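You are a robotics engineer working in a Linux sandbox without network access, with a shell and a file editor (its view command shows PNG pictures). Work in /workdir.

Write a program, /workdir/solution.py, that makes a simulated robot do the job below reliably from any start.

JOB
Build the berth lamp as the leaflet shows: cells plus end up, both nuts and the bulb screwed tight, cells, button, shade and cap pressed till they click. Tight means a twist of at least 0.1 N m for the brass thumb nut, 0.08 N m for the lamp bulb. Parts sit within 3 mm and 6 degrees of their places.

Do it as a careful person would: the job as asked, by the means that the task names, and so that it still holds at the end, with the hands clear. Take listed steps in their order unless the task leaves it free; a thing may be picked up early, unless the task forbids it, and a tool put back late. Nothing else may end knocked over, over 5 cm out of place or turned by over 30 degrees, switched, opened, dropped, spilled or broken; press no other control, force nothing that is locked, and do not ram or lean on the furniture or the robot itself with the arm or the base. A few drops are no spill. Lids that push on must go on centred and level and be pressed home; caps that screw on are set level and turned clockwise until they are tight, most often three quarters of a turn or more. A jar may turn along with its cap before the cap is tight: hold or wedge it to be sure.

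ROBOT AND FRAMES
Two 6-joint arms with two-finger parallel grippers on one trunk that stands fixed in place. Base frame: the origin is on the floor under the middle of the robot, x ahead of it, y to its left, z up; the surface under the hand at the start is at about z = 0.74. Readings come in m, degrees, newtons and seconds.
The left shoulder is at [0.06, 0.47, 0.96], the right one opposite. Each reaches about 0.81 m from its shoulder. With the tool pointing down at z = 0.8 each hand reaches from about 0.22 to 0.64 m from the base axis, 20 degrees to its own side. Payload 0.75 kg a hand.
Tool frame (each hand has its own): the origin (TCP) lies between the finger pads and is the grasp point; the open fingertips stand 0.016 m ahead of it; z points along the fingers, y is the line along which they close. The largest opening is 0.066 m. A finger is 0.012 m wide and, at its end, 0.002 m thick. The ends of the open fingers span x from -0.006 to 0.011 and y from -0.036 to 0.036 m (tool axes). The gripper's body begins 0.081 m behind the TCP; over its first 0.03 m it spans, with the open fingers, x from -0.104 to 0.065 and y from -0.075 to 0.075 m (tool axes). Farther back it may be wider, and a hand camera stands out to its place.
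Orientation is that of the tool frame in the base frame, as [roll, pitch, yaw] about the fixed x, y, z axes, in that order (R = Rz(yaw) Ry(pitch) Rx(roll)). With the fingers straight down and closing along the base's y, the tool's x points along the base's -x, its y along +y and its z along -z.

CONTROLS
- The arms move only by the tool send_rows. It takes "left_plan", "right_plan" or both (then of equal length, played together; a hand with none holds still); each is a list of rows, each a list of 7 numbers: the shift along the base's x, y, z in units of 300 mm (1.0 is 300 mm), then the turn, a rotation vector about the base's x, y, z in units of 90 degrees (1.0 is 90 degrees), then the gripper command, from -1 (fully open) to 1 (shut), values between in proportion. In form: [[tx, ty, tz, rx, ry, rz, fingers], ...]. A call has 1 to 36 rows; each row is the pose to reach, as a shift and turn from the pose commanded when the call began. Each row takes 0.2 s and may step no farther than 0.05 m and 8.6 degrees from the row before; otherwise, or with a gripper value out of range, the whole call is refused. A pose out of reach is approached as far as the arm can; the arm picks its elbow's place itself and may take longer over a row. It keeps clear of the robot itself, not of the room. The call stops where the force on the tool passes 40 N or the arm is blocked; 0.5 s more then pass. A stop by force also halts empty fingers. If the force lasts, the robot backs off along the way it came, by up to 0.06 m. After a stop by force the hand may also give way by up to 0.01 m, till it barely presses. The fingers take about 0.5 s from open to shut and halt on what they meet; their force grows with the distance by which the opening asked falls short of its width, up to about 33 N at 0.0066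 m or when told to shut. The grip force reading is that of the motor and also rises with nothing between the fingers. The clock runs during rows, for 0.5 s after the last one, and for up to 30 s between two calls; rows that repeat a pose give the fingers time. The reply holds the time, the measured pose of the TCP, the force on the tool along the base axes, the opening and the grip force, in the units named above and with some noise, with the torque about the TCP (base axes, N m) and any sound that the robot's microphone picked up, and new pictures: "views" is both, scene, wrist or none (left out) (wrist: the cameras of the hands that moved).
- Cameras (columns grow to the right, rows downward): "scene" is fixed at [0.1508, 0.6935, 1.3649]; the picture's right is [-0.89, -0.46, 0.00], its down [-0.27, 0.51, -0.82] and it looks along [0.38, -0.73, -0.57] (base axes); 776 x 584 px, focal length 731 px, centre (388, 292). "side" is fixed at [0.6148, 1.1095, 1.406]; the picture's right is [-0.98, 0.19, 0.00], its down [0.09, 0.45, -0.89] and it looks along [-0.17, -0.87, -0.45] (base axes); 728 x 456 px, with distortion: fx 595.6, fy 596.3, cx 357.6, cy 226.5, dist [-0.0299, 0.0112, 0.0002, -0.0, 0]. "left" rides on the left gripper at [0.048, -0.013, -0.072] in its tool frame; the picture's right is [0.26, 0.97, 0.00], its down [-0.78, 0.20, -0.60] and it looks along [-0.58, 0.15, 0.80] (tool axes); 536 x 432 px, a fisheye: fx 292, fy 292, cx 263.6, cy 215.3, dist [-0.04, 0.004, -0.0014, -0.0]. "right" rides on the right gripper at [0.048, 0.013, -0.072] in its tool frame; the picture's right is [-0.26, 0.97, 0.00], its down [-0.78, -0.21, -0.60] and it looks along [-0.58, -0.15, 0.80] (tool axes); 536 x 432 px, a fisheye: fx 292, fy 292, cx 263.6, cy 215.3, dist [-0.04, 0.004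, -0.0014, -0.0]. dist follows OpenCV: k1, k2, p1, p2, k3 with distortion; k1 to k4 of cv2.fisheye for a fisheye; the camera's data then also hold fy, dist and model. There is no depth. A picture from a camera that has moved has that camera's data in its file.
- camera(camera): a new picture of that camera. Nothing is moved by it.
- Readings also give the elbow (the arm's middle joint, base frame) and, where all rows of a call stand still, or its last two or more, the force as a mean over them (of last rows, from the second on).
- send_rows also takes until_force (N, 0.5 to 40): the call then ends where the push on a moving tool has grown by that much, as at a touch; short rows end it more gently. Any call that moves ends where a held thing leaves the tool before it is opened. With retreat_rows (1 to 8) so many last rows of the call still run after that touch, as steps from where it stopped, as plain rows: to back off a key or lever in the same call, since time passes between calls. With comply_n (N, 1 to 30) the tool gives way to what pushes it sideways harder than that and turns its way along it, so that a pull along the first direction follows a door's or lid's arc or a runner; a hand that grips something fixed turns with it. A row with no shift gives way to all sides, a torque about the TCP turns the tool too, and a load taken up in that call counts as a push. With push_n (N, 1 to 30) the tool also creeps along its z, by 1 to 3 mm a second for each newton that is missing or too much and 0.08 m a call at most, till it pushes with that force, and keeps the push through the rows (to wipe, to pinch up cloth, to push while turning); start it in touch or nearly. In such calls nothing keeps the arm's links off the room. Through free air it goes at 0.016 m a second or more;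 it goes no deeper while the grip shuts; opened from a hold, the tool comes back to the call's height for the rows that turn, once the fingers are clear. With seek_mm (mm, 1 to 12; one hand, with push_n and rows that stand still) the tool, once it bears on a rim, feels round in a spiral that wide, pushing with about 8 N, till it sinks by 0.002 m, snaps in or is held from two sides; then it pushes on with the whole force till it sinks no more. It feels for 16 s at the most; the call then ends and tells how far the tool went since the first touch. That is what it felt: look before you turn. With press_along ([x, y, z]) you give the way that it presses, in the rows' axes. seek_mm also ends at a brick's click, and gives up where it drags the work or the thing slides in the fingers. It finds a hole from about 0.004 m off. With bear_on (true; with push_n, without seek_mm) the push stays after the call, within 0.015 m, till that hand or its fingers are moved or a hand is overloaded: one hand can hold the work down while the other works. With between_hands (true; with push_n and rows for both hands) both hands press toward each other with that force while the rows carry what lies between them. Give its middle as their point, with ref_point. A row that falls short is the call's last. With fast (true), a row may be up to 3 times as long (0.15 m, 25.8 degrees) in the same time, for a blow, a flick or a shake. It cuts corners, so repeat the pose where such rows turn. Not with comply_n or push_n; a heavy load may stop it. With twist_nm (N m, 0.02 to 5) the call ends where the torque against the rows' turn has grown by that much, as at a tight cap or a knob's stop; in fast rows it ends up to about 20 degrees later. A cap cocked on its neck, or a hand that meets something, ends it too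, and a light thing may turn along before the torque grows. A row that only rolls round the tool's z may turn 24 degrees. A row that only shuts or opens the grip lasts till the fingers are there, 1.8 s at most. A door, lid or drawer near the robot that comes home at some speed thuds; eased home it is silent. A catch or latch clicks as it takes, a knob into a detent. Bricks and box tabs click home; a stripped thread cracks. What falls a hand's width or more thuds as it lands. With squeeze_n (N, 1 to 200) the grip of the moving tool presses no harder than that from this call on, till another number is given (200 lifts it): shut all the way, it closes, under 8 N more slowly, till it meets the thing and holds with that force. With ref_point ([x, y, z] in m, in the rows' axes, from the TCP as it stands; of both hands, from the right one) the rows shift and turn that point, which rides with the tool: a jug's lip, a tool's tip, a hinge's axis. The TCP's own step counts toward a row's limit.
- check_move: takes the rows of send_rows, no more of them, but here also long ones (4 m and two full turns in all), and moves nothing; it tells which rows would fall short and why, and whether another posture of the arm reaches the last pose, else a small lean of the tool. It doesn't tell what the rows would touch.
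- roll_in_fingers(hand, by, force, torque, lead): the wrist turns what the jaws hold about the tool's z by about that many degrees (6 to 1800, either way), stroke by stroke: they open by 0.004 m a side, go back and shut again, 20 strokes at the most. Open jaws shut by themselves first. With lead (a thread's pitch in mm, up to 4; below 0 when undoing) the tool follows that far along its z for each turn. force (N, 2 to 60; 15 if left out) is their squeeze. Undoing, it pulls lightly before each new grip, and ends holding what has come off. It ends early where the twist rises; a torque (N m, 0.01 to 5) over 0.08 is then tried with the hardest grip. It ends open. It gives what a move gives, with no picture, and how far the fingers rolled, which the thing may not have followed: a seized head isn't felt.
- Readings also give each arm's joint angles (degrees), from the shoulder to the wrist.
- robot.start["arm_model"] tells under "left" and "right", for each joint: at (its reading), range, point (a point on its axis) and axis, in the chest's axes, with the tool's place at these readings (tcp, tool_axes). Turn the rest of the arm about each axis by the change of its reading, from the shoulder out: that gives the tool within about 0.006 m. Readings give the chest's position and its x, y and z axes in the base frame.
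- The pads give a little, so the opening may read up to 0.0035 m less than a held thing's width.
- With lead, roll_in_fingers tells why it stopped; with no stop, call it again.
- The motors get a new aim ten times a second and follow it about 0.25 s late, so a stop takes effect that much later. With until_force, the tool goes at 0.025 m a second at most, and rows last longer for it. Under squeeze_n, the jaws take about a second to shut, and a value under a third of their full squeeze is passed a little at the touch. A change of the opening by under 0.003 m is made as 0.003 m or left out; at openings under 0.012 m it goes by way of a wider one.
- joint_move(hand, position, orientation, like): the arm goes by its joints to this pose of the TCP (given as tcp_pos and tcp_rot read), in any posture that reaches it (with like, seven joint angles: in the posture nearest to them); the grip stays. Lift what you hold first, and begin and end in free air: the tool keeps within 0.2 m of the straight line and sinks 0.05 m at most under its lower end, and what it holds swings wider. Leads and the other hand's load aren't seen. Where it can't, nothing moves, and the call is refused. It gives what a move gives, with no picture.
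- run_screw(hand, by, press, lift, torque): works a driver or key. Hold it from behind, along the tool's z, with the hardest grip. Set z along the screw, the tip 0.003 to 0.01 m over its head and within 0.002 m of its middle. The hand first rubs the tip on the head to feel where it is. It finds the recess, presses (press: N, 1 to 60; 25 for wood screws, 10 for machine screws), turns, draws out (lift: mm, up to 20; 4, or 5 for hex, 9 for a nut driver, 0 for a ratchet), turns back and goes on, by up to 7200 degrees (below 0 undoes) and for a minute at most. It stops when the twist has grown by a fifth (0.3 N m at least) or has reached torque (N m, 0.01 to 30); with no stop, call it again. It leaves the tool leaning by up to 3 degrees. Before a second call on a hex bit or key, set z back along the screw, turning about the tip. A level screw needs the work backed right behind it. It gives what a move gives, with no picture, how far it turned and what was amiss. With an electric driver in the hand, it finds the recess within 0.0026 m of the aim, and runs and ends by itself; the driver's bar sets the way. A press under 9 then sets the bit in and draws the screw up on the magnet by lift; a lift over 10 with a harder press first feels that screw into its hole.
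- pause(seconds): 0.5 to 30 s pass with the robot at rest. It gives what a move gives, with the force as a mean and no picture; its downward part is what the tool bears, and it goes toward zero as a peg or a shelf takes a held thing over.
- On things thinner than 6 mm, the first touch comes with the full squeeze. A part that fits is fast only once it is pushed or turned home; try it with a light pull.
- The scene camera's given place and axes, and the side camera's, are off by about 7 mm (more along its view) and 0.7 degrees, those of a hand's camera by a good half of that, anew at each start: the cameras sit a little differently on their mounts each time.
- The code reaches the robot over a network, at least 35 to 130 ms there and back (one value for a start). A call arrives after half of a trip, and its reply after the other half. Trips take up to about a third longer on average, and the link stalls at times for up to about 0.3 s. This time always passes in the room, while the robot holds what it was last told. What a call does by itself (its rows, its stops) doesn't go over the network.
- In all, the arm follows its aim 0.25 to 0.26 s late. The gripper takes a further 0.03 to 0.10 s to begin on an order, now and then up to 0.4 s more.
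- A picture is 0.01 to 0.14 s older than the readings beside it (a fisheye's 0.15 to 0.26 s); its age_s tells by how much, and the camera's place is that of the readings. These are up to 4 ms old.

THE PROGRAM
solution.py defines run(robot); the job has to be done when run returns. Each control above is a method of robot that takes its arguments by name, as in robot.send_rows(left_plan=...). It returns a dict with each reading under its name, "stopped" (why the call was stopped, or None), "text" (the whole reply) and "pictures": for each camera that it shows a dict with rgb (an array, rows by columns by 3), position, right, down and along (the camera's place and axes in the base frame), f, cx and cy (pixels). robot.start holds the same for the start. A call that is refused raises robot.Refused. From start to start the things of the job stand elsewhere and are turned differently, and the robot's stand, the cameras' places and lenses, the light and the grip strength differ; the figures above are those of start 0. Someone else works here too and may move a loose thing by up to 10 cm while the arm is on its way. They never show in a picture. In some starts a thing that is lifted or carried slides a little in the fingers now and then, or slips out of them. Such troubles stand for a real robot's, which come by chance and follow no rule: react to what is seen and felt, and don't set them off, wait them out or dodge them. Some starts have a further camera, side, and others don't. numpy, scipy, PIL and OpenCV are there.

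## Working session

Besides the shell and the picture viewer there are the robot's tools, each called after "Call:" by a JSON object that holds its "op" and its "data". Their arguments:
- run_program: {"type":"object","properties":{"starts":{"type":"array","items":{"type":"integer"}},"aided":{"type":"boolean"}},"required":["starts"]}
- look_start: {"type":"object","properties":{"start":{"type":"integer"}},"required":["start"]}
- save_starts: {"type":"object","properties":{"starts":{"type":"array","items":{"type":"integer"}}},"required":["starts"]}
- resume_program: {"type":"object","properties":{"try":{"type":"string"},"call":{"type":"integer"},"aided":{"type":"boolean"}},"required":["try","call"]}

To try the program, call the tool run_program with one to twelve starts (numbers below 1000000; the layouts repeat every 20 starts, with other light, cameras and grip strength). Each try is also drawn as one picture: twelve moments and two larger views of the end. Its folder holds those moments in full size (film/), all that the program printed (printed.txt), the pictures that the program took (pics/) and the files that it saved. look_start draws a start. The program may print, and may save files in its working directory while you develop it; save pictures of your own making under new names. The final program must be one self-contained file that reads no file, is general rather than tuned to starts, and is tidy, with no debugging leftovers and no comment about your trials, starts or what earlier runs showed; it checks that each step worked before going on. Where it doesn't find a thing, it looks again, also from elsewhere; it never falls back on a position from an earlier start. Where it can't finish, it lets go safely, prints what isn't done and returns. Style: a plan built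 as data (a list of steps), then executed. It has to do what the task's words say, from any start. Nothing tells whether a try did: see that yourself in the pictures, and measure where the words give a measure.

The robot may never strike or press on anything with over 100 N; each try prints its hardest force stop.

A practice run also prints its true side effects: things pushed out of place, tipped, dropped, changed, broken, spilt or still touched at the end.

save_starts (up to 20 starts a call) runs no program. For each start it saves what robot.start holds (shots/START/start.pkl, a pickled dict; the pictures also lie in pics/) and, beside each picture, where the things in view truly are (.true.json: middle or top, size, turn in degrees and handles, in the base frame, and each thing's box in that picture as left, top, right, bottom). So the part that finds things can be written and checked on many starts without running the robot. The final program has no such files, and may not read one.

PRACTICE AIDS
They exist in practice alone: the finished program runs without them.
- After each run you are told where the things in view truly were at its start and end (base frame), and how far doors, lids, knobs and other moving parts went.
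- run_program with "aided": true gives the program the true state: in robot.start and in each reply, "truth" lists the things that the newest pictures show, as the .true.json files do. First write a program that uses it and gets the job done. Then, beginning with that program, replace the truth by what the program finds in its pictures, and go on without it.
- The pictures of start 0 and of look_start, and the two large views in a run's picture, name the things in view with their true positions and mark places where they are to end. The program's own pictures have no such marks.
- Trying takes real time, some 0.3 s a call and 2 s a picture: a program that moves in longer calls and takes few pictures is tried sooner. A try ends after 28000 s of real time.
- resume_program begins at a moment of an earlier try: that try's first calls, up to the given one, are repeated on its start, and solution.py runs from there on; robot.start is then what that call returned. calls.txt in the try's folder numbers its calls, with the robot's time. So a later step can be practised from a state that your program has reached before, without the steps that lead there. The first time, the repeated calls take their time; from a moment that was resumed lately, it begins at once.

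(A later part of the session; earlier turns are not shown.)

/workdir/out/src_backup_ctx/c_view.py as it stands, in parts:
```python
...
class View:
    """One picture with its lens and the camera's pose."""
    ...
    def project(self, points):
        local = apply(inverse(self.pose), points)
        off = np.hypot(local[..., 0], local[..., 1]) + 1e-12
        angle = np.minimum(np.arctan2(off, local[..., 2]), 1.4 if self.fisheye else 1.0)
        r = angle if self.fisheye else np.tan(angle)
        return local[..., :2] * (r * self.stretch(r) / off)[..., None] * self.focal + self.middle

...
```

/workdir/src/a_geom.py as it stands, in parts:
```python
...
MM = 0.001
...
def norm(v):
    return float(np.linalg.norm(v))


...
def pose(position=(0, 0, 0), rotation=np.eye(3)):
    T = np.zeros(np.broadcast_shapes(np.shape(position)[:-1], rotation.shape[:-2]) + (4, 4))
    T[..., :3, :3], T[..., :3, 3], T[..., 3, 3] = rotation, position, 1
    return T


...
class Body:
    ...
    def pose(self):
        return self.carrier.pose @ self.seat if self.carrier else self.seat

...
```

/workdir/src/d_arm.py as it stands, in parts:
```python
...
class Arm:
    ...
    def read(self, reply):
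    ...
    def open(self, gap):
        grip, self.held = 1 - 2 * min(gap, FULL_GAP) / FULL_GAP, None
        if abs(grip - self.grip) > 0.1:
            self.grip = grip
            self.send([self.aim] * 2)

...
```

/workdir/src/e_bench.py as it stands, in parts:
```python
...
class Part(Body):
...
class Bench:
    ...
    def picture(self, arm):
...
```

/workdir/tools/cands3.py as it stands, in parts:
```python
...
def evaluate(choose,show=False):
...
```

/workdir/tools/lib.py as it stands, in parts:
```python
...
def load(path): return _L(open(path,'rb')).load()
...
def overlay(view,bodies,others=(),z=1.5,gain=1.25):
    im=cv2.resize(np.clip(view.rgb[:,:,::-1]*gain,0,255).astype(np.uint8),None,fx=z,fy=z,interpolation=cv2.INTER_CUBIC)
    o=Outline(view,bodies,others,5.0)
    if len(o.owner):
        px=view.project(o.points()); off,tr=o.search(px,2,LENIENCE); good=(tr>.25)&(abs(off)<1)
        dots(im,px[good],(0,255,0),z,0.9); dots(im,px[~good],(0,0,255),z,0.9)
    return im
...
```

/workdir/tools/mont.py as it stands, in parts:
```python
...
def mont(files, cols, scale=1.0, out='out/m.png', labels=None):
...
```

```bash
cd /workdir; for f in tools/cands*.py tools/idn.py; do echo "### $f"; cat $f; done; ls tools; ls out | head -50; ls runs | tail -30
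```

```text
### tools/cands.py
# cands.py run... : candidates of identify for every kind in the empty-handed looks of aided runs -> out/cands/RUN.pkl
exec(open('/workdir/tools/lib.py').read())
import io,time
NAMES={'green cell':CELL,'brass thumb nut':NUT,'lamp bulb':BULB,'dimmer button':BUTTON,'shade cap':CAP,'lamp shade':SHADE,'contact plate':PLATE}
KN={k:n for n,k in list(globals().items()) if isinstance(k,Kind)}
_refit=Bench.refit; C=[]
def refit(s,part,views,*a):
    f=_refit(s,part,views,*a); C.append((part,f.hits.sum(),f.edges.sum())); return f
Bench.refit=refit
os.makedirs('out/cands',exist_ok=True)
for run in sys.argv[1:]:
    K=load(run+'/looks.pkl'); R=Replay(run); ns=sorted(K); out=[]; t0=time.time(); seenposes=[]
    bc=next(t for n in ns for t in K[n][2] if t['name']=='lamp parts board')['centre']
    for n,nx in zip(ns,ns[1:]):
        b=_L(io.BytesIO(K[n][0])).load(); b.robot=R; R.n=n; arm=b.arms[K[n][1]=='right']
        if arm.held or not b.foot or n<15 or (arm.gap<.05 and not (R.L[nx-1]['call']=='send_rows' and norm((arm.tool[:3,3]-b.foot.place)[:2])>.1)): continue
        bn=_L(io.BytesIO(K[nx][0])).load()
        TT=K[nx][2]
        if any(a.held for a in bn.arms): TT=K[n][2]
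        if any(norm(difference(arm.tool,T)/[1,1,1,10,10,10])<.02 for T in seenposes): continue
        seenposes.append(arm.tool)
        for a in b.arms: a.clicked=False
        v=b.look(arm); T=[]
        for t in TT:
            if t['name'] in NAMES:
                c=apply(b.board.pose,np.array(t['centre'])-[bc[0],bc[1],.752])
                if norm((c-b.foot.place)[:2])>.09 or not any(p.carrier for p in b.parts): T.append((NAMES[t['name']],c,t['tilt']))
        allparts=list(b.parts); groups=[]
        for kind in NAMES.values():
            if not any(k is kind for k,_,_ in T) and kind not in b.missing() and not any(p.kind is kind for p in b.loose()): continue
            b.parts=[p for p in allparts if p.kind is not kind or p.carrier]
            E=Evidence(v,b.others(arm)); bl=E.blobs(kind)[:5]
            mine=[(c,tilt,v.project(c)) for k,c,tilt in T if k is kind and v.shows(v.project(c)) and norm(c-v.eye)<.45]
            rad=lambda c:v.focal[0]*kind.reach/norm(c-v.eye)
            pix=[(p,True) for p in bl]+[(px,False) for c,_,px in mine if not any(norm(p-px)<rad(c) for p in bl)]
            for p,isblob in pix:
                C.clear(); b.identify(kind,E,p)
                groups.append(dict(kind=KN[kind],blob=isblob,pixel=p,cands=[(q.pose,h,e) for q,h,e in C],true=[(c,t) for k,c,t in T if k is kind]))
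            b.parts=allparts
        out.append(dict(n=n,file=R.P[n],pose=v.pose,grey=v.grey,gap=arm.gap,riders=[r.pose for r in v.riders],board=b.board.pose,table=b.table.pose,hand=(b.other(arm).gap,b.other(arm).tool),
                        parts=[(KN[p.kind],p.pose,bool(p.carrier)) for p in allparts],groups=groups))
    pickle.dump(out,open('out/cands/%s.pkl'%os.path.basename(run),'wb')); print(run,len(out),sum(len(o['groups']) for o in out),'%.0fs'%(time.time()-t0),flush=True)
### tools/cands2.py
# loads out/cands and recomputes the colour support; rows -> out/rows.pkl ; pixel samples -> out/samples.pkl
exec(open('/workdir/tools/lib.py').read())
def scene(o,kind):
    v=View(picture(o['file']),o['grey']); v.pose=o['pose']; v.riders=[Body(fingers(o['gap']),o['riders'][0])]
    bodies=[Body(TABLE,o['table']),Body(PLATFORM,pose()),Body(BOARD.solids,o['board']),Body(PALM+fingers(o['hand'][0]),o['hand'][1])]
    return v,bodies+[Part(globals()[k],T) for k,T,c in o['parts'] if k!=kind or c]
def label(p,true):
    d=[(norm(p.middle-c),abs(p.tilt/DEG-t)) for c,t in true]
    if not d: return 0
    dist,dt=min(d)
    return 2 if dist<max(.006,.15*p.kind.reach)+.003 and dt<30 else 1 if dist<p.kind.reach+.012 else 0
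if __name__=='__main__':
    rows=[];S=[]; half=int(sys.argv[1])
    for f in sorted(glob.glob('out/cands/*.pkl'))[half::2]:
        for o in pickle.load(open(f,'rb')):
            for kind in sorted({g['kind'] for g in o['groups']}):
                v,bodies=scene(o,kind); E=Evidence(v,bodies); K=globals()[kind]; bl=E.blobs(K)[:5]
                for gi,g in enumerate(o['groups']):
                    if g['kind']!=kind: continue
                    best=None
                    for T,h,e in g['cands']:
                        p=Part(K,T); t,m,sh=E.support(p); l=label(p,g['true']); px=v.project(p.middle)
                        isblob=any(norm(q-px)<v.focal[0]*K.reach/norm(p.middle-v.eye) for q in bl)
                        rows.append(dict(run=f[10:-4],n=o['n'],g=gi,kind=kind,blob=isblob,label=l,hits=h,edges=e,total=t,mean=m,share=sh,dist=norm(p.middle-v.eye),tilt=p.tilt/DEG,pose=T,px=px,file=o['file']))
                        if l==2 and sh>.6 and (best is None or h/max(e,10)>best[0]): best=(h/max(e,10),p)
                    if best and best[0]>.45:
                        p=best[1]; pix,col,pitch,_=E.patch(p)
                        inner=np.all([cast([p],v.eye,v.rays(pix+d))[1]==col for d in np.array([[1.5,0],[-1.5,0],[0,1.5],[0,-1.5]])],0) if len(pix) else []
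                        x,y=np.rint(pix[inner]).astype(int).T
                        S.append((f[10:-4],o['n'],kind,col[inner],colour_features(v.image[y,x]),v.suits(pix[inner],col[inner])))
    pickle.dump((rows,S),open('out/rows%d.pkl'%half,'wb'))
### tools/cands3.py
exec(open('/workdir/tools/lib.py').read())
import collections
rows=[];S=[]
for h in (0,1):
    a,b=pickle.load(open('out/rows%d.pkl'%h,'rb')); rows+=a; S+=b
G=collections.defaultdict(list)
for r in rows: r['e']=r['hits']/max(r['edges'],10); G[r['run'],r['n'],r['g']].append(r)
def evaluate(choose,show=False):
    T=collections.defaultdict(collections.Counter); bad=[]
    for key,rs in G.items():
        k=rs[0]['kind']; ok=[r for r in rs if r['label']==2 and r['share']>.6]; c=choose(rs); near='near' if min(r['dist'] for r in rs)<.22 else 'far'
        if ok: res='miss' if c is None else 'right' if c['label']==2 else 'wrongpose'; T[k,near]['noblob']+=not any(r['blob'] for r in ok)
        else: res='none' if c is None else 'phantom' if c['label']==0 else 'wrongpose'
        T[k,near][res]+=1
        if res in('miss','phantom','wrongpose'): bad.append((res,near,c,ok))
    if show:
        for k in sorted(T): print('%-7s %-4s'%k,' '.join('%s %3d'%(n,T[k][n]) for n in('right','miss','wrongpose','phantom','none','noblob')))
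    return T,bad
def old(rs):
    c=[r for r in rs if r['mean']>.55 and r['share']>.5 and min(r['mean'],1.1)*r['e']>.27]
    return max(c,key=lambda r:r['total']*(.2+r['e'])) if c else None
if __name__=='__main__':
    evaluate(old,True)
    MN='GREY MAT WOOD BLUE GREEN WHITE CREAM BRASS DARK STEEL HOLE'.split(); MN={globals()[m]:m for m in MN}
    for kind in sorted({s[2] for s in S}):
        col=np.concatenate([s[3] for s in S if s[2]==kind]); su=np.concatenate([s[5] for s in S if s[2]==kind])
        print(kind,{MN[c]:'%d %.2f'%((col==c).sum(),su[col==c].mean()) for c in np.unique(col)})
### tools/cands4.py
__name__='x'; exec(open('/workdir/tools/cands3.py').read())
from scipy.cluster.vq import kmeans2
for kind,c in (('CELL',GREEN),('CELL',WHITE),('CELL',STEEL),('BUTTON',DARK),('BULB',CREAM),('BULB',STEEL),('CAP',BLUE),('NUT',BRASS)):
    F=[];W=[];Rn=[]
    for run,n,k,col,f,su in S:
        if k==kind and (col==c).sum()>3:
            m=(col==c)&(su<.4); F.append(f[m]); W.append(np.full(m.sum(),1/(col==c).sum())); Rn+= [run]*m.sum()
    tot=len(F); F=np.concatenate(F);W=np.concatenate(W);Rn=np.array(Rn)
    cen,l=kmeans2(F*[1,1,.3],4,seed=1,minit='++')
    print(kind,c,'uncovered %.2f'%(W.sum()/tot))
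    for k in np.argsort([-W[l==k].sum() for k in range(4)]):
        if W[l==k].sum()/tot>.015: print('    %.3f'%(W[l==k].sum()/tot),F[l==k].mean(0),F[l==k].std(0),len(set(Rn[l==k])))
### tools/cands5.py
__name__='x'; exec(open('/workdir/tools/cands3.py').read())
O={}
for f in glob.glob('out/cands/*.pkl'):
    for o in pickle.load(open(f,'rb')): O[f[10:-4],o['n']]=o
T,bad=evaluate(old)
for res,near,c,ok in bad:
    if res=='wrongpose' and near=='near':
        p=Part(globals()[c['kind']],c['pose']); t=min(O[c['run'],c['n']]['groups'][c['g']]['true'],key=lambda t:norm(t[0]-p.middle))
        print(c['run'],c['n'],c['kind'],'off',(p.middle-t[0])/MM,'tilt %.0f/%d e %.2f m %.2f'%(c['tilt'],t[1],c['e'],c['mean']),['%.2f/%.2f'%(r['e'],r['mean']) for r in ok[:2]])
### tools/cands6.py
__name__='x'; exec(open('/workdir/tools/cands3.py').read())
ims=[];lab=[]
for kind in ('CELL','NUT','BUTTON','BULB','SHADE','CAP'):
  for near in (1,0):
    im=np.full((300,260,3),255,np.uint8); P=lambda r:(int(20+r['e']*230),int(280-(np.clip(r['mean'],-.3,1.5)+.3)*150))
    for m in (0,.5,1): cv2.line(im,P(dict(e=0,mean=m)),P(dict(e=1,mean=m)),(200,200,200))
    for e in (0,.25,.5,.75,1): cv2.line(im,P(dict(e=e,mean=-.3)),P(dict(e=e,mean=1.5)),(200,200,200))
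    for key,rs in G.items():
        rs=[r for r in rs if r['kind']==kind and r['share']>.5 and (r['dist']<.22)==near]
        sc=lambda r:r['e']+.5*min(r['mean'],1.1)
        if any(r['label']==2 for r in rs): cv2.circle(im,P(max((r for r in rs if r['label']==2),key=sc)),2,(0,160,0),-1)
        elif rs and all(r['label']==0 for r in rs): r=max(rs,key=sc); cv2.circle(im,P(r),2,(0,0,255) if r['hits']>=12 else (255,150,0),-1)
    cv2.putText(im,kind+(' near' if near else ' far'),(100,14),0,.45,(0,0,0)); ims.append(im); lab.append('')
mont(ims,6,1.0,'out/m.png',lab)
### tools/idn.py
# idn.py run KIND x,y,z(mm, my frame; or 'known') n... : replays identify around a point, printing the candidates
exec(open('/workdir/tools/lib.py').read())
import io
run=sys.argv[1]; K=load(run+'/looks.pkl'); R=Replay(run); kind=globals()[sys.argv[2]]; at=np.array(eval(sys.argv[3]))*MM; ims=[];lab=[]
_refit=Bench.refit; C=[]
def refit(s,part,views,*a):
    p0=part.middle; f=_refit(s,part,views,*a); C.append((part,f.share,p0)); return f
Bench.refit=refit
for n in map(int,sys.argv[4:]):
    b=_L(io.BytesIO(K[n][0])).load(); b.robot=R; R.n=n; arm=b.arms[K[n][1]=='right']
    v=b.look(arm); b.parts=[p for p in b.parts if not(p.kind is kind and norm(p.middle-at)<.025)]
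    E=Evidence(v,b.others(arm)); px=v.project(at); C.clear()
    bl=E.blobs(kind); print(n,'pixel',px,'dist %.0f'%(norm(at-v.eye)/MM),'down %.0f'%(np.arcsin(unit(v.eye-at)[2])/DEG),'blobs',np.array(bl[:6]).round().tolist())
    if not v.shows(px): continue
    best=b.identify(kind,E,px)
    for p,e,p0 in C:
        t,m,sh=E.support(p); print('    ',p.middle/MM,'tilt %.0f'%(p.tilt/DEG),'edges %.2f total %.0f mean %.2f share %.2f merit %.2f'%(e,t,m,sh,p.merit),'*'*(p is best))
    p=best or max(C,key=lambda c:c[0].merit)[0]; z=3; r=int(1.6*v.focal[0]*kind.reach/norm(at-v.eye))+12; z=190/r
    im=overlay(v,[p],b.others(arm),z); x,y=(px*z).astype(int); im=cv2.copyMakeBorder(im,190,190,190,190,0)
    ims.append(im[y:y+380,x:x+380]); lab.append('%d %s'%(n,bool(best)))
mont(ims,4,1.0,'out/m.png',lab)
an1.py
an10.py
an11.py
an12.py
an13.py
an14.py
an2.py
an3.py
an4.py
an5.py
an6.py
an7.py
an8.py
an9.py
build.sh
bundle.py
cands.py
cands2.py
cands3.py
cands4.py
cands5.py
cands6.py
closeups.py
crop.py
det.py
det0.py
det1.py
dev.py
ed.py
fake.py
fake_hooks.py
fits.py
fits2.py
idn.py
kin0.py
lib.py
load1.py
mont.py
nut2.py
ortho.py
pal.py
pal1.py
pal2.py
pal3.py
pal4.py
qs.py
relook.py
score.sh
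shape.py
t1.py
tips.py
track.py
tune.py
txt.py
zoom.py
a.png
b.png
b4.pkl
b5.pkl
c1.txt
c2.txt
cands
colours.pkl
f3.txt
f5.pkl
fake0
fake1
fake11
fake2
fake3
fake9
leaf.png
m.png
m0.png
m1.png
m2.png
m3.png
parts4.pkl
pose_bulb.pkl
pose_button.pkl
pose_cap.pkl
pose_cell.pkl
pose_lamp shade.pkl
pose_nut.pkl
pose_plate.pkl
poses.pkl
rows0.pkl
rows1.pkl
shape_bulb.txt
shape_button.txt
shape_cap.txt
shape_cell.txt
shape_lamp shade.txt
shape_nut.txt
shape_plate.txt
src_backup_ctx
t_b.txt
t_nut.txt
v4.pkl
011_start1
011_start2
011_start3
012_start0
012_start1
012_start2
013_start0
013_start1
013_start2
014_start2
015_start2
016_start2
017_start2
018_start2
019_start2
019_start3
019_start4
019_start5
019_start6
019_start7
020_start4
021_start4
022_start2
023_start2
024_start10
024_start11
024_start12
024_start13
024_start8
024_start9
```

```bash
cd /workdir; export OPENBLAS_NUM_THREADS=1; cat > tools/cands7.py <<'E'
__name__='x'; exec(open('/workdir/tools/cands3.py').read())
def summary(T):
    S=collections.Counter()
    for (k,near),c in T.items():
        for n,v in c.items(): S[near,n]+=v
    return ' | '.join(near+' '+' '.join('%s %d'%(n[:5],S[near,n]) for n in('right','miss','wrongpose','phantom')) for near in('near','far'))
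print('old',summary(evaluate(old)[0]))
def mk(k0,thr,minmean,key,nutmean=.5):
    def f(rs):
        c=[r for r in rs if r['share']>.5 and r['mean']>(nutmean if r['kind']=='NUT' else minmean) and (min(r['mean'],1.1)+k0)*r['e']>thr]
        return max(c,key=key) if c else None
    return f
keys={'t(.2+e)':lambda r:r['total']*(.2+r['e']),'t*e':lambda r:r['total']*r['e'],'t*e2':lambda r:r['total']*r['e']**2,
 'h*e*m':lambda r:r['hits']*r['e']*(r['mean']+.3),'h*m':lambda r:r['hits']*(r['mean']),'e*m':lambda r:r['e']*(r['mean']),'sqrt t*e':lambda r:np.sqrt(r['total'])*r['e']*np.sqrt(r['mean']),
 't*m*e':lambda r:r['total']*r['mean']*r['e'],'t*m*e2':lambda r:r['total']*r['mean']*r['e']**2}
for name,key in keys.items(): print(name,summary(evaluate(mk(.3,.33,.15,key))[0]))
for k0 in (0,.3,.6):
  for thr in (.2,.25,.3,.35,.4):
    print(k0,thr,summary(evaluate(mk(k0,thr+k0*.3,.15,keys['t*e']))[0]))
E
python tools/cands7.py
```

```text
old near right 377 miss 24 wrong 25 phant 1 | far right 360 miss 78 wrong 79 phant 20
t(.2+e) near right 388 miss 13 wrong 25 phant 3 | far right 399 miss 26 wrong 103 phant 30
t*e near right 388 miss 13 wrong 25 phant 3 | far right 400 miss 26 wrong 102 phant 30
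t*e2 near right 388 miss 13 wrong 25 phant 3 | far right 399 miss 26 wrong 103 phant 30
h*e*m near right 387 miss 13 wrong 26 phant 3 | far right 402 miss 26 wrong 100 phant 30
h*m near right 382 miss 13 wrong 31 phant 3 | far right 402 miss 26 wrong 101 phant 29
e*m near right 383 miss 13 wrong 30 phant 3 | far right 396 miss 26 wrong 107 phant 29
sqrt t*e near right 387 miss 13 wrong 26 phant 3 | far right 398 miss 26 wrong 104 phant 30
t*m*e near right 383 miss 13 wrong 30 phant 3 | far right 393 miss 26 wrong 110 phant 29
t*m*e2 near right 387 miss 13 wrong 26 phant 3 | far right 398 miss 26 wrong 104 phant 30
0 0.2 near right 388 miss 13 wrong 26 phant 6 | far right 395 miss 31 wrong 101 phant 48
0 0.25 near right 384 miss 17 wrong 25 phant 2 | far right 381 miss 47 wrong 95 phant 25
0 0.3 near right 380 miss 22 wrong 24 phant 0 | far right 363 miss 66 wrong 91 phant 15
0 0.35 near right 375 miss 27 wrong 23 phant 0 | far right 345 miss 88 wrong 81 phant 14
0 0.4 near right 365 miss 40 wrong 19 phant 0 | far right 325 miss 115 wrong 65 phant 8
0.3 0.2 near right 390 miss 11 wrong 26 phant 5 | far right 402 miss 22 wrong 105 phant 44
0.3 0.25 near right 387 miss 14 wrong 25 phant 2 | far right 399 miss 27 wrong 101 phant 30
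0.3 0.3 near right 384 miss 18 wrong 24 phant 1 | far right 387 miss 40 wrong 94 phant 21
0.3 0.35 near right 380 miss 22 wrong 24 phant 0 | far right 368 miss 58 wrong 90 phant 15
0.3 0.4 near right 377 miss 25 wrong 23 phant 0 | far right 347 miss 81 wrong 82 phant 13
0.6 0.2 near right 391 miss 10 wrong 26 phant 5 | far right 409 miss 15 wrong 106 phant 40
0.6 0.25 near right 387 miss 14 wrong 25 phant 2 | far right 400 miss 25 wrong 102 phant 30
0.6 0.3 near right 386 miss 16 wrong 24 phant 1 | far right 399 miss 27 wrong 98 phant 25
0.6 0.35 near right 382 miss 20 wrong 24 phant 0 | far right 389 miss 38 wrong 93 phant 20
0.6 0.4 near right 381 miss 22 wrong 23 phant 0 | far right 366 miss 60 wrong 90 phant 14
```

```bash
cd /workdir; export OPENBLAS_NUM_THREADS=1; cat > tools/cands8.py <<'E'
__name__='x'; exec(open('/workdir/tools/cands3.py').read())
O={}
for f in glob.glob('out/cands/*.pkl'):
    for o in pickle.load(open(f,'rb')): O[f[10:-4],o['n']]=o
def f(rs):
    c=[r for r in rs if r['share']>.5 and r['mean']>(.5 if r['kind']=='NUT' else .15) and (min(r['mean'],1.1)+.6)*r['e']>.45]
    return max(c,key=lambda r:r['total']*r['e']) if c else None
T,bad=evaluate(f,True)
for res,near,c,ok in bad:
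    if near=='near':
        r=c or ok[0]; p=Part(globals()[r['kind']],r['pose']); tr=O[r['run'],r['n']]['groups'][r['g']]['true']
        t=min(tr,key=lambda t:norm(t[0]-p.middle)) if tr else (p.middle,0)
        print(res[:5],r['run'][:3]+'/'+r['run'][9:],r['n'],r['kind'],'off',((p.middle-t[0])/MM).round(),'tilt %.0f/%d d %.0f e %.2f m %.2f'%(r['tilt'],t[1],r['dist']/MM,r['e'],r['mean']),['%.2f/%.2f'%(r['e'],r['mean']) for r in ok[:2]])
E
python tools/cands8.py
```

```text
BULB    far  right  32 miss   3 wrongpose  14 phantom   1 none 271 noblob   0
BULB    near right  25 miss   0 wrongpose   0 phantom   0 none  34 noblob   0
BUTTON  far  right  31 miss   0 wrongpose  38 phantom   5 none 406 noblob   0
BUTTON  near right  23 miss   0 wrongpose   2 phantom   2 none 170 noblob   0
CAP     far  right  58 miss   0 wrongpose  15 phantom   5 none 256 noblob   0
CAP     near right  12 miss   0 wrongpose   1 phantom   0 none  18 noblob   0
CELL    far  right  65 miss   1 wrongpose   6 phantom   0 none  57 noblob   0
CELL    near right 160 miss   1 wrongpose  15 phantom   0 none  38 noblob   5
NUT     far  right  77 miss  10 wrongpose  16 phantom  16 none 734 noblob  10
NUT     near right 131 miss  12 wrongpose   6 phantom   0 none 369 noblob   3
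PLATE   far  right  84 miss   1 wrongpose   5 phantom   0 none  67 noblob   0
PLATE   near right  28 miss   0 wrongpose   1 phantom   0 none   9 noblob   0
SHADE   far  right  52 miss  11 wrongpose   7 phantom   0 none 126 noblob   0
SHADE   near right   8 miss   1 wrongpose   0 phantom   0 none   7 noblob   0
wrong 019/2 57 NUT off [-5. -3.  3.] tilt 0/90 d 204 e 0.50 m 0.73 ['0.36/0.80', '0.44/0.71']
wrong 019/2 193 CELL off [11.  7. -0.] tilt 90/90 d 145 e 0.47 m 1.15 ['0.29/1.02', '0.16/0.81']
miss 019/2 310 NUT off [2. 6. 0.] tilt 90/90 d 148 e 0.27 m 0.61 ['0.27/0.61', '0.30/0.70']
wrong 019/4 99 CELL off [11. -4. -0.] tilt 90/90 d 237 e 0.71 m 1.10 ['0.66/0.96', '0.34/0.87']
wrong 019/4 138 CELL off [11. -4. -0.] tilt 90/90 d 158 e 0.56 m 0.92 []
wrong 019/4 182 CELL off [11. -4. -0.] tilt 90/90 d 184 e 0.80 m 1.11 ['0.49/0.91', '0.27/0.84']
wrong 019/4 218 CELL off [ -0. -30.  -0.] tilt 90/90 d 119 e 0.76 m 1.06 []
wrong 019/6 29 CELL off [  2. -13.  -0.] tilt 90/90 d 134 e 0.60 m 1.07 ['0.06/0.52']
miss 019/6 98 NUT off [-0. -3. -0.] tilt 90/90 d 160 e 0.17 m 0.72 ['0.17/0.72', '0.23/0.69']
miss 019/6 98 NUT off [ 1. -1. -0.] tilt 90/90 d 160 e 0.26 m 0.78 ['0.26/0.78', '0.26/0.73']
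miss 019/6 249 NUT off [-1.  5. -0.] tilt 90/90 d 169 e 0.38 m 0.46 ['0.38/0.46', '0.41/0.49']
wrong 024/10 30 CELL off [-4. 37. -1.] tilt 90/90 d 125 e 0.59 m 1.17 []
wrong 024/10 53 NUT off [-5. -3. -0.] tilt 90/90 d 189 e 0.67 m 0.54 []
wrong 024/10 111 CELL off [ 8.  9. -0.] tilt 90/90 d 264 e 0.61 m 1.16 ['0.55/1.01', '0.30/0.92']
wrong 024/10 141 CELL off [ 8.  9. -0.] tilt 90/90 d 188 e 0.66 m 1.05 ['0.63/1.00', '0.25/0.87']
wrong 024/10 148 CELL off [ 4. 13. -1.] tilt 90/90 d 125 e 0.56 m 1.02 ['0.07/0.58', '0.42/0.73']
wrong 024/12 27 CELL off [26. 14. -0.] tilt 90/90 d 230 e 0.80 m 1.14 []
wrong 024/12 91 NUT off [ -1. -11.   9.] tilt 118/90 d 220 e 0.35 m 0.97 ['0.36/0.87']
miss 024/12 129 NUT off [-2. -5.  5.] tilt 117/90 d 223 e 0.17 m 1.04 ['0.17/1.04']
miss 024/12 150 NUT off [-4. -6.  0.] tilt 90/90 d 228 e 0.30 m 0.70 ['0.30/0.70']
wrong 024/12 199 CELL off [ -7. -12.   0.] tilt 90/90 d 136 e 0.66 m 0.89 ['0.41/0.67', '0.41/0.67']
miss 024/12 520 NUT off [ 0. -2. -0.] tilt 90/90 d 113 e 0.32 m 0.76 ['0.32/0.76', '0.28/0.77']
miss 024/12 954 SHADE off [-0. -0.  0.] tilt 0/0 d 178 e 0.44 m 0.33 ['0.44/0.33']
wrong 024/12 1066 CAP off [ 7. -4.  7.] tilt 9/0 d 214 e 0.72 m 0.89 []
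wrong 019/3 31 CELL off [ -0. -13.  -1.] tilt 91/90 d 143 e 0.56 m 1.08 ['0.19/0.82', '0.16/0.66']
wrong 019/3 191 CELL off [-2. 12. -0.] tilt 90/90 d 136 e 0.58 m 1.09 ['0.41/1.03', '0.11/0.68']
phant 019/5 477 BUTTON off [202. 548.   2.] tilt 90/180 d 219 e 0.34 m 0.73 []
miss 019/7 184 NUT off [-6.  6. -0.] tilt 90/90 d 166 e 0.24 m 0.28 ['0.24/0.28', '0.35/0.28']
miss 019/7 184 NUT off [-6.  6. -0.] tilt 90/90 d 166 e 0.39 m 0.27 ['0.39/0.27', '0.27/0.29']
miss 019/7 184 NUT off [-6.  6. -0.] tilt 90/90 d 165 e 0.30 m 0.24 ['0.30/0.24']
miss 024/11 118 NUT off [ 1. -8. -0.] tilt 90/90 d 157 e 0.30 m 0.51 ['0.30/0.51', '0.31/0.47']
wrong 024/11 513 NUT off [-1.  0. -3.] tilt 90/180 d 122 e 0.34 m 0.81 ['0.01/0.88']
miss 024/11 522 NUT off [-5.  4. -0.] tilt 180/180 d 103 e 0.19 m 0.58 ['0.19/0.58']
wrong 024/11 530 NUT off [-0.  1. -0.] tilt 0/180 d 106 e 0.43 m 0.86 ['0.37/0.88']
miss 024/13 80 CELL off [-3. -8. -0.] tilt 90/90 d 206 e 0.10 m 0.61 ['0.10/0.61']
wrong 024/13 80 CELL off [-0.  0. -0.] tilt 90/90 d 228 e 0.64 m 0.73 []
wrong 024/13 758 BUTTON off [-0.  0. -0.] tilt 180/0 d 141 e 0.85 m 1.34 []
wrong 024/13 801 BUTTON off [-2.  1.  0.] tilt 180/0 d 216 e 0.98 m 0.52 ['0.83/0.52']
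wrong 024/9 170 PLATE off [0. 0. 1.] tilt 0/0 d 165 e 0.69 m 0.98 []
wrong 024/9 240 NUT off [ 2.  1. -0.] tilt 90/90 d 164 e 0.41 m 0.81 []
phant 024/9 765 BUTTON off [  93. -199.    2.] tilt 90/0 d 102 e 0.41 m 0.68 []
```

```bash
cd /workdir; export OPENBLAS_NUM_THREADS=1; cat >> tools/cands8.py <<'E'
print()
ims=[];lab=[]
for res,near,c,ok in bad:
    if near=='near' and (c or ok[0])['kind'] in sys.argv[1:] and len(ims)<18:
        r=c or ok[0]; K=globals()[r['kind']]; p=Part(K,r['pose']); o=O[r['run'],r['n']]; tr=o['groups'][r['g']]['true']
        t=min(tr,key=lambda t:norm(t[0]-p.middle)) if tr else (p.middle,0)
        v=View(picture(o['file']),o['grey']); v.pose=o['pose']
        rr=int(1.6*v.focal[0]*K.reach/norm(p.middle-v.eye))+12; z=130/rr; px=v.project(p.middle)
        im=overlay(v,[p],[],z); x,y=(px*z).astype(int); im=cv2.copyMakeBorder(im,130,130,130,130,0)
        ims.append(im[y:y+260,x:x+260]); lab.append('%s/%s %d ax%.0f'%(r['run'][1:3],r['run'][9:],r['n'],(p.middle-t[0])@p.pose[:3,2]/MM))
mont(ims,6,1.0,'out/m.png',lab)
E
python tools/cands8.py NUT | tail -1; cp out/m.png out/m1.png; python tools/cands8.py CELL | tail -1
```

```text
(no output)
```

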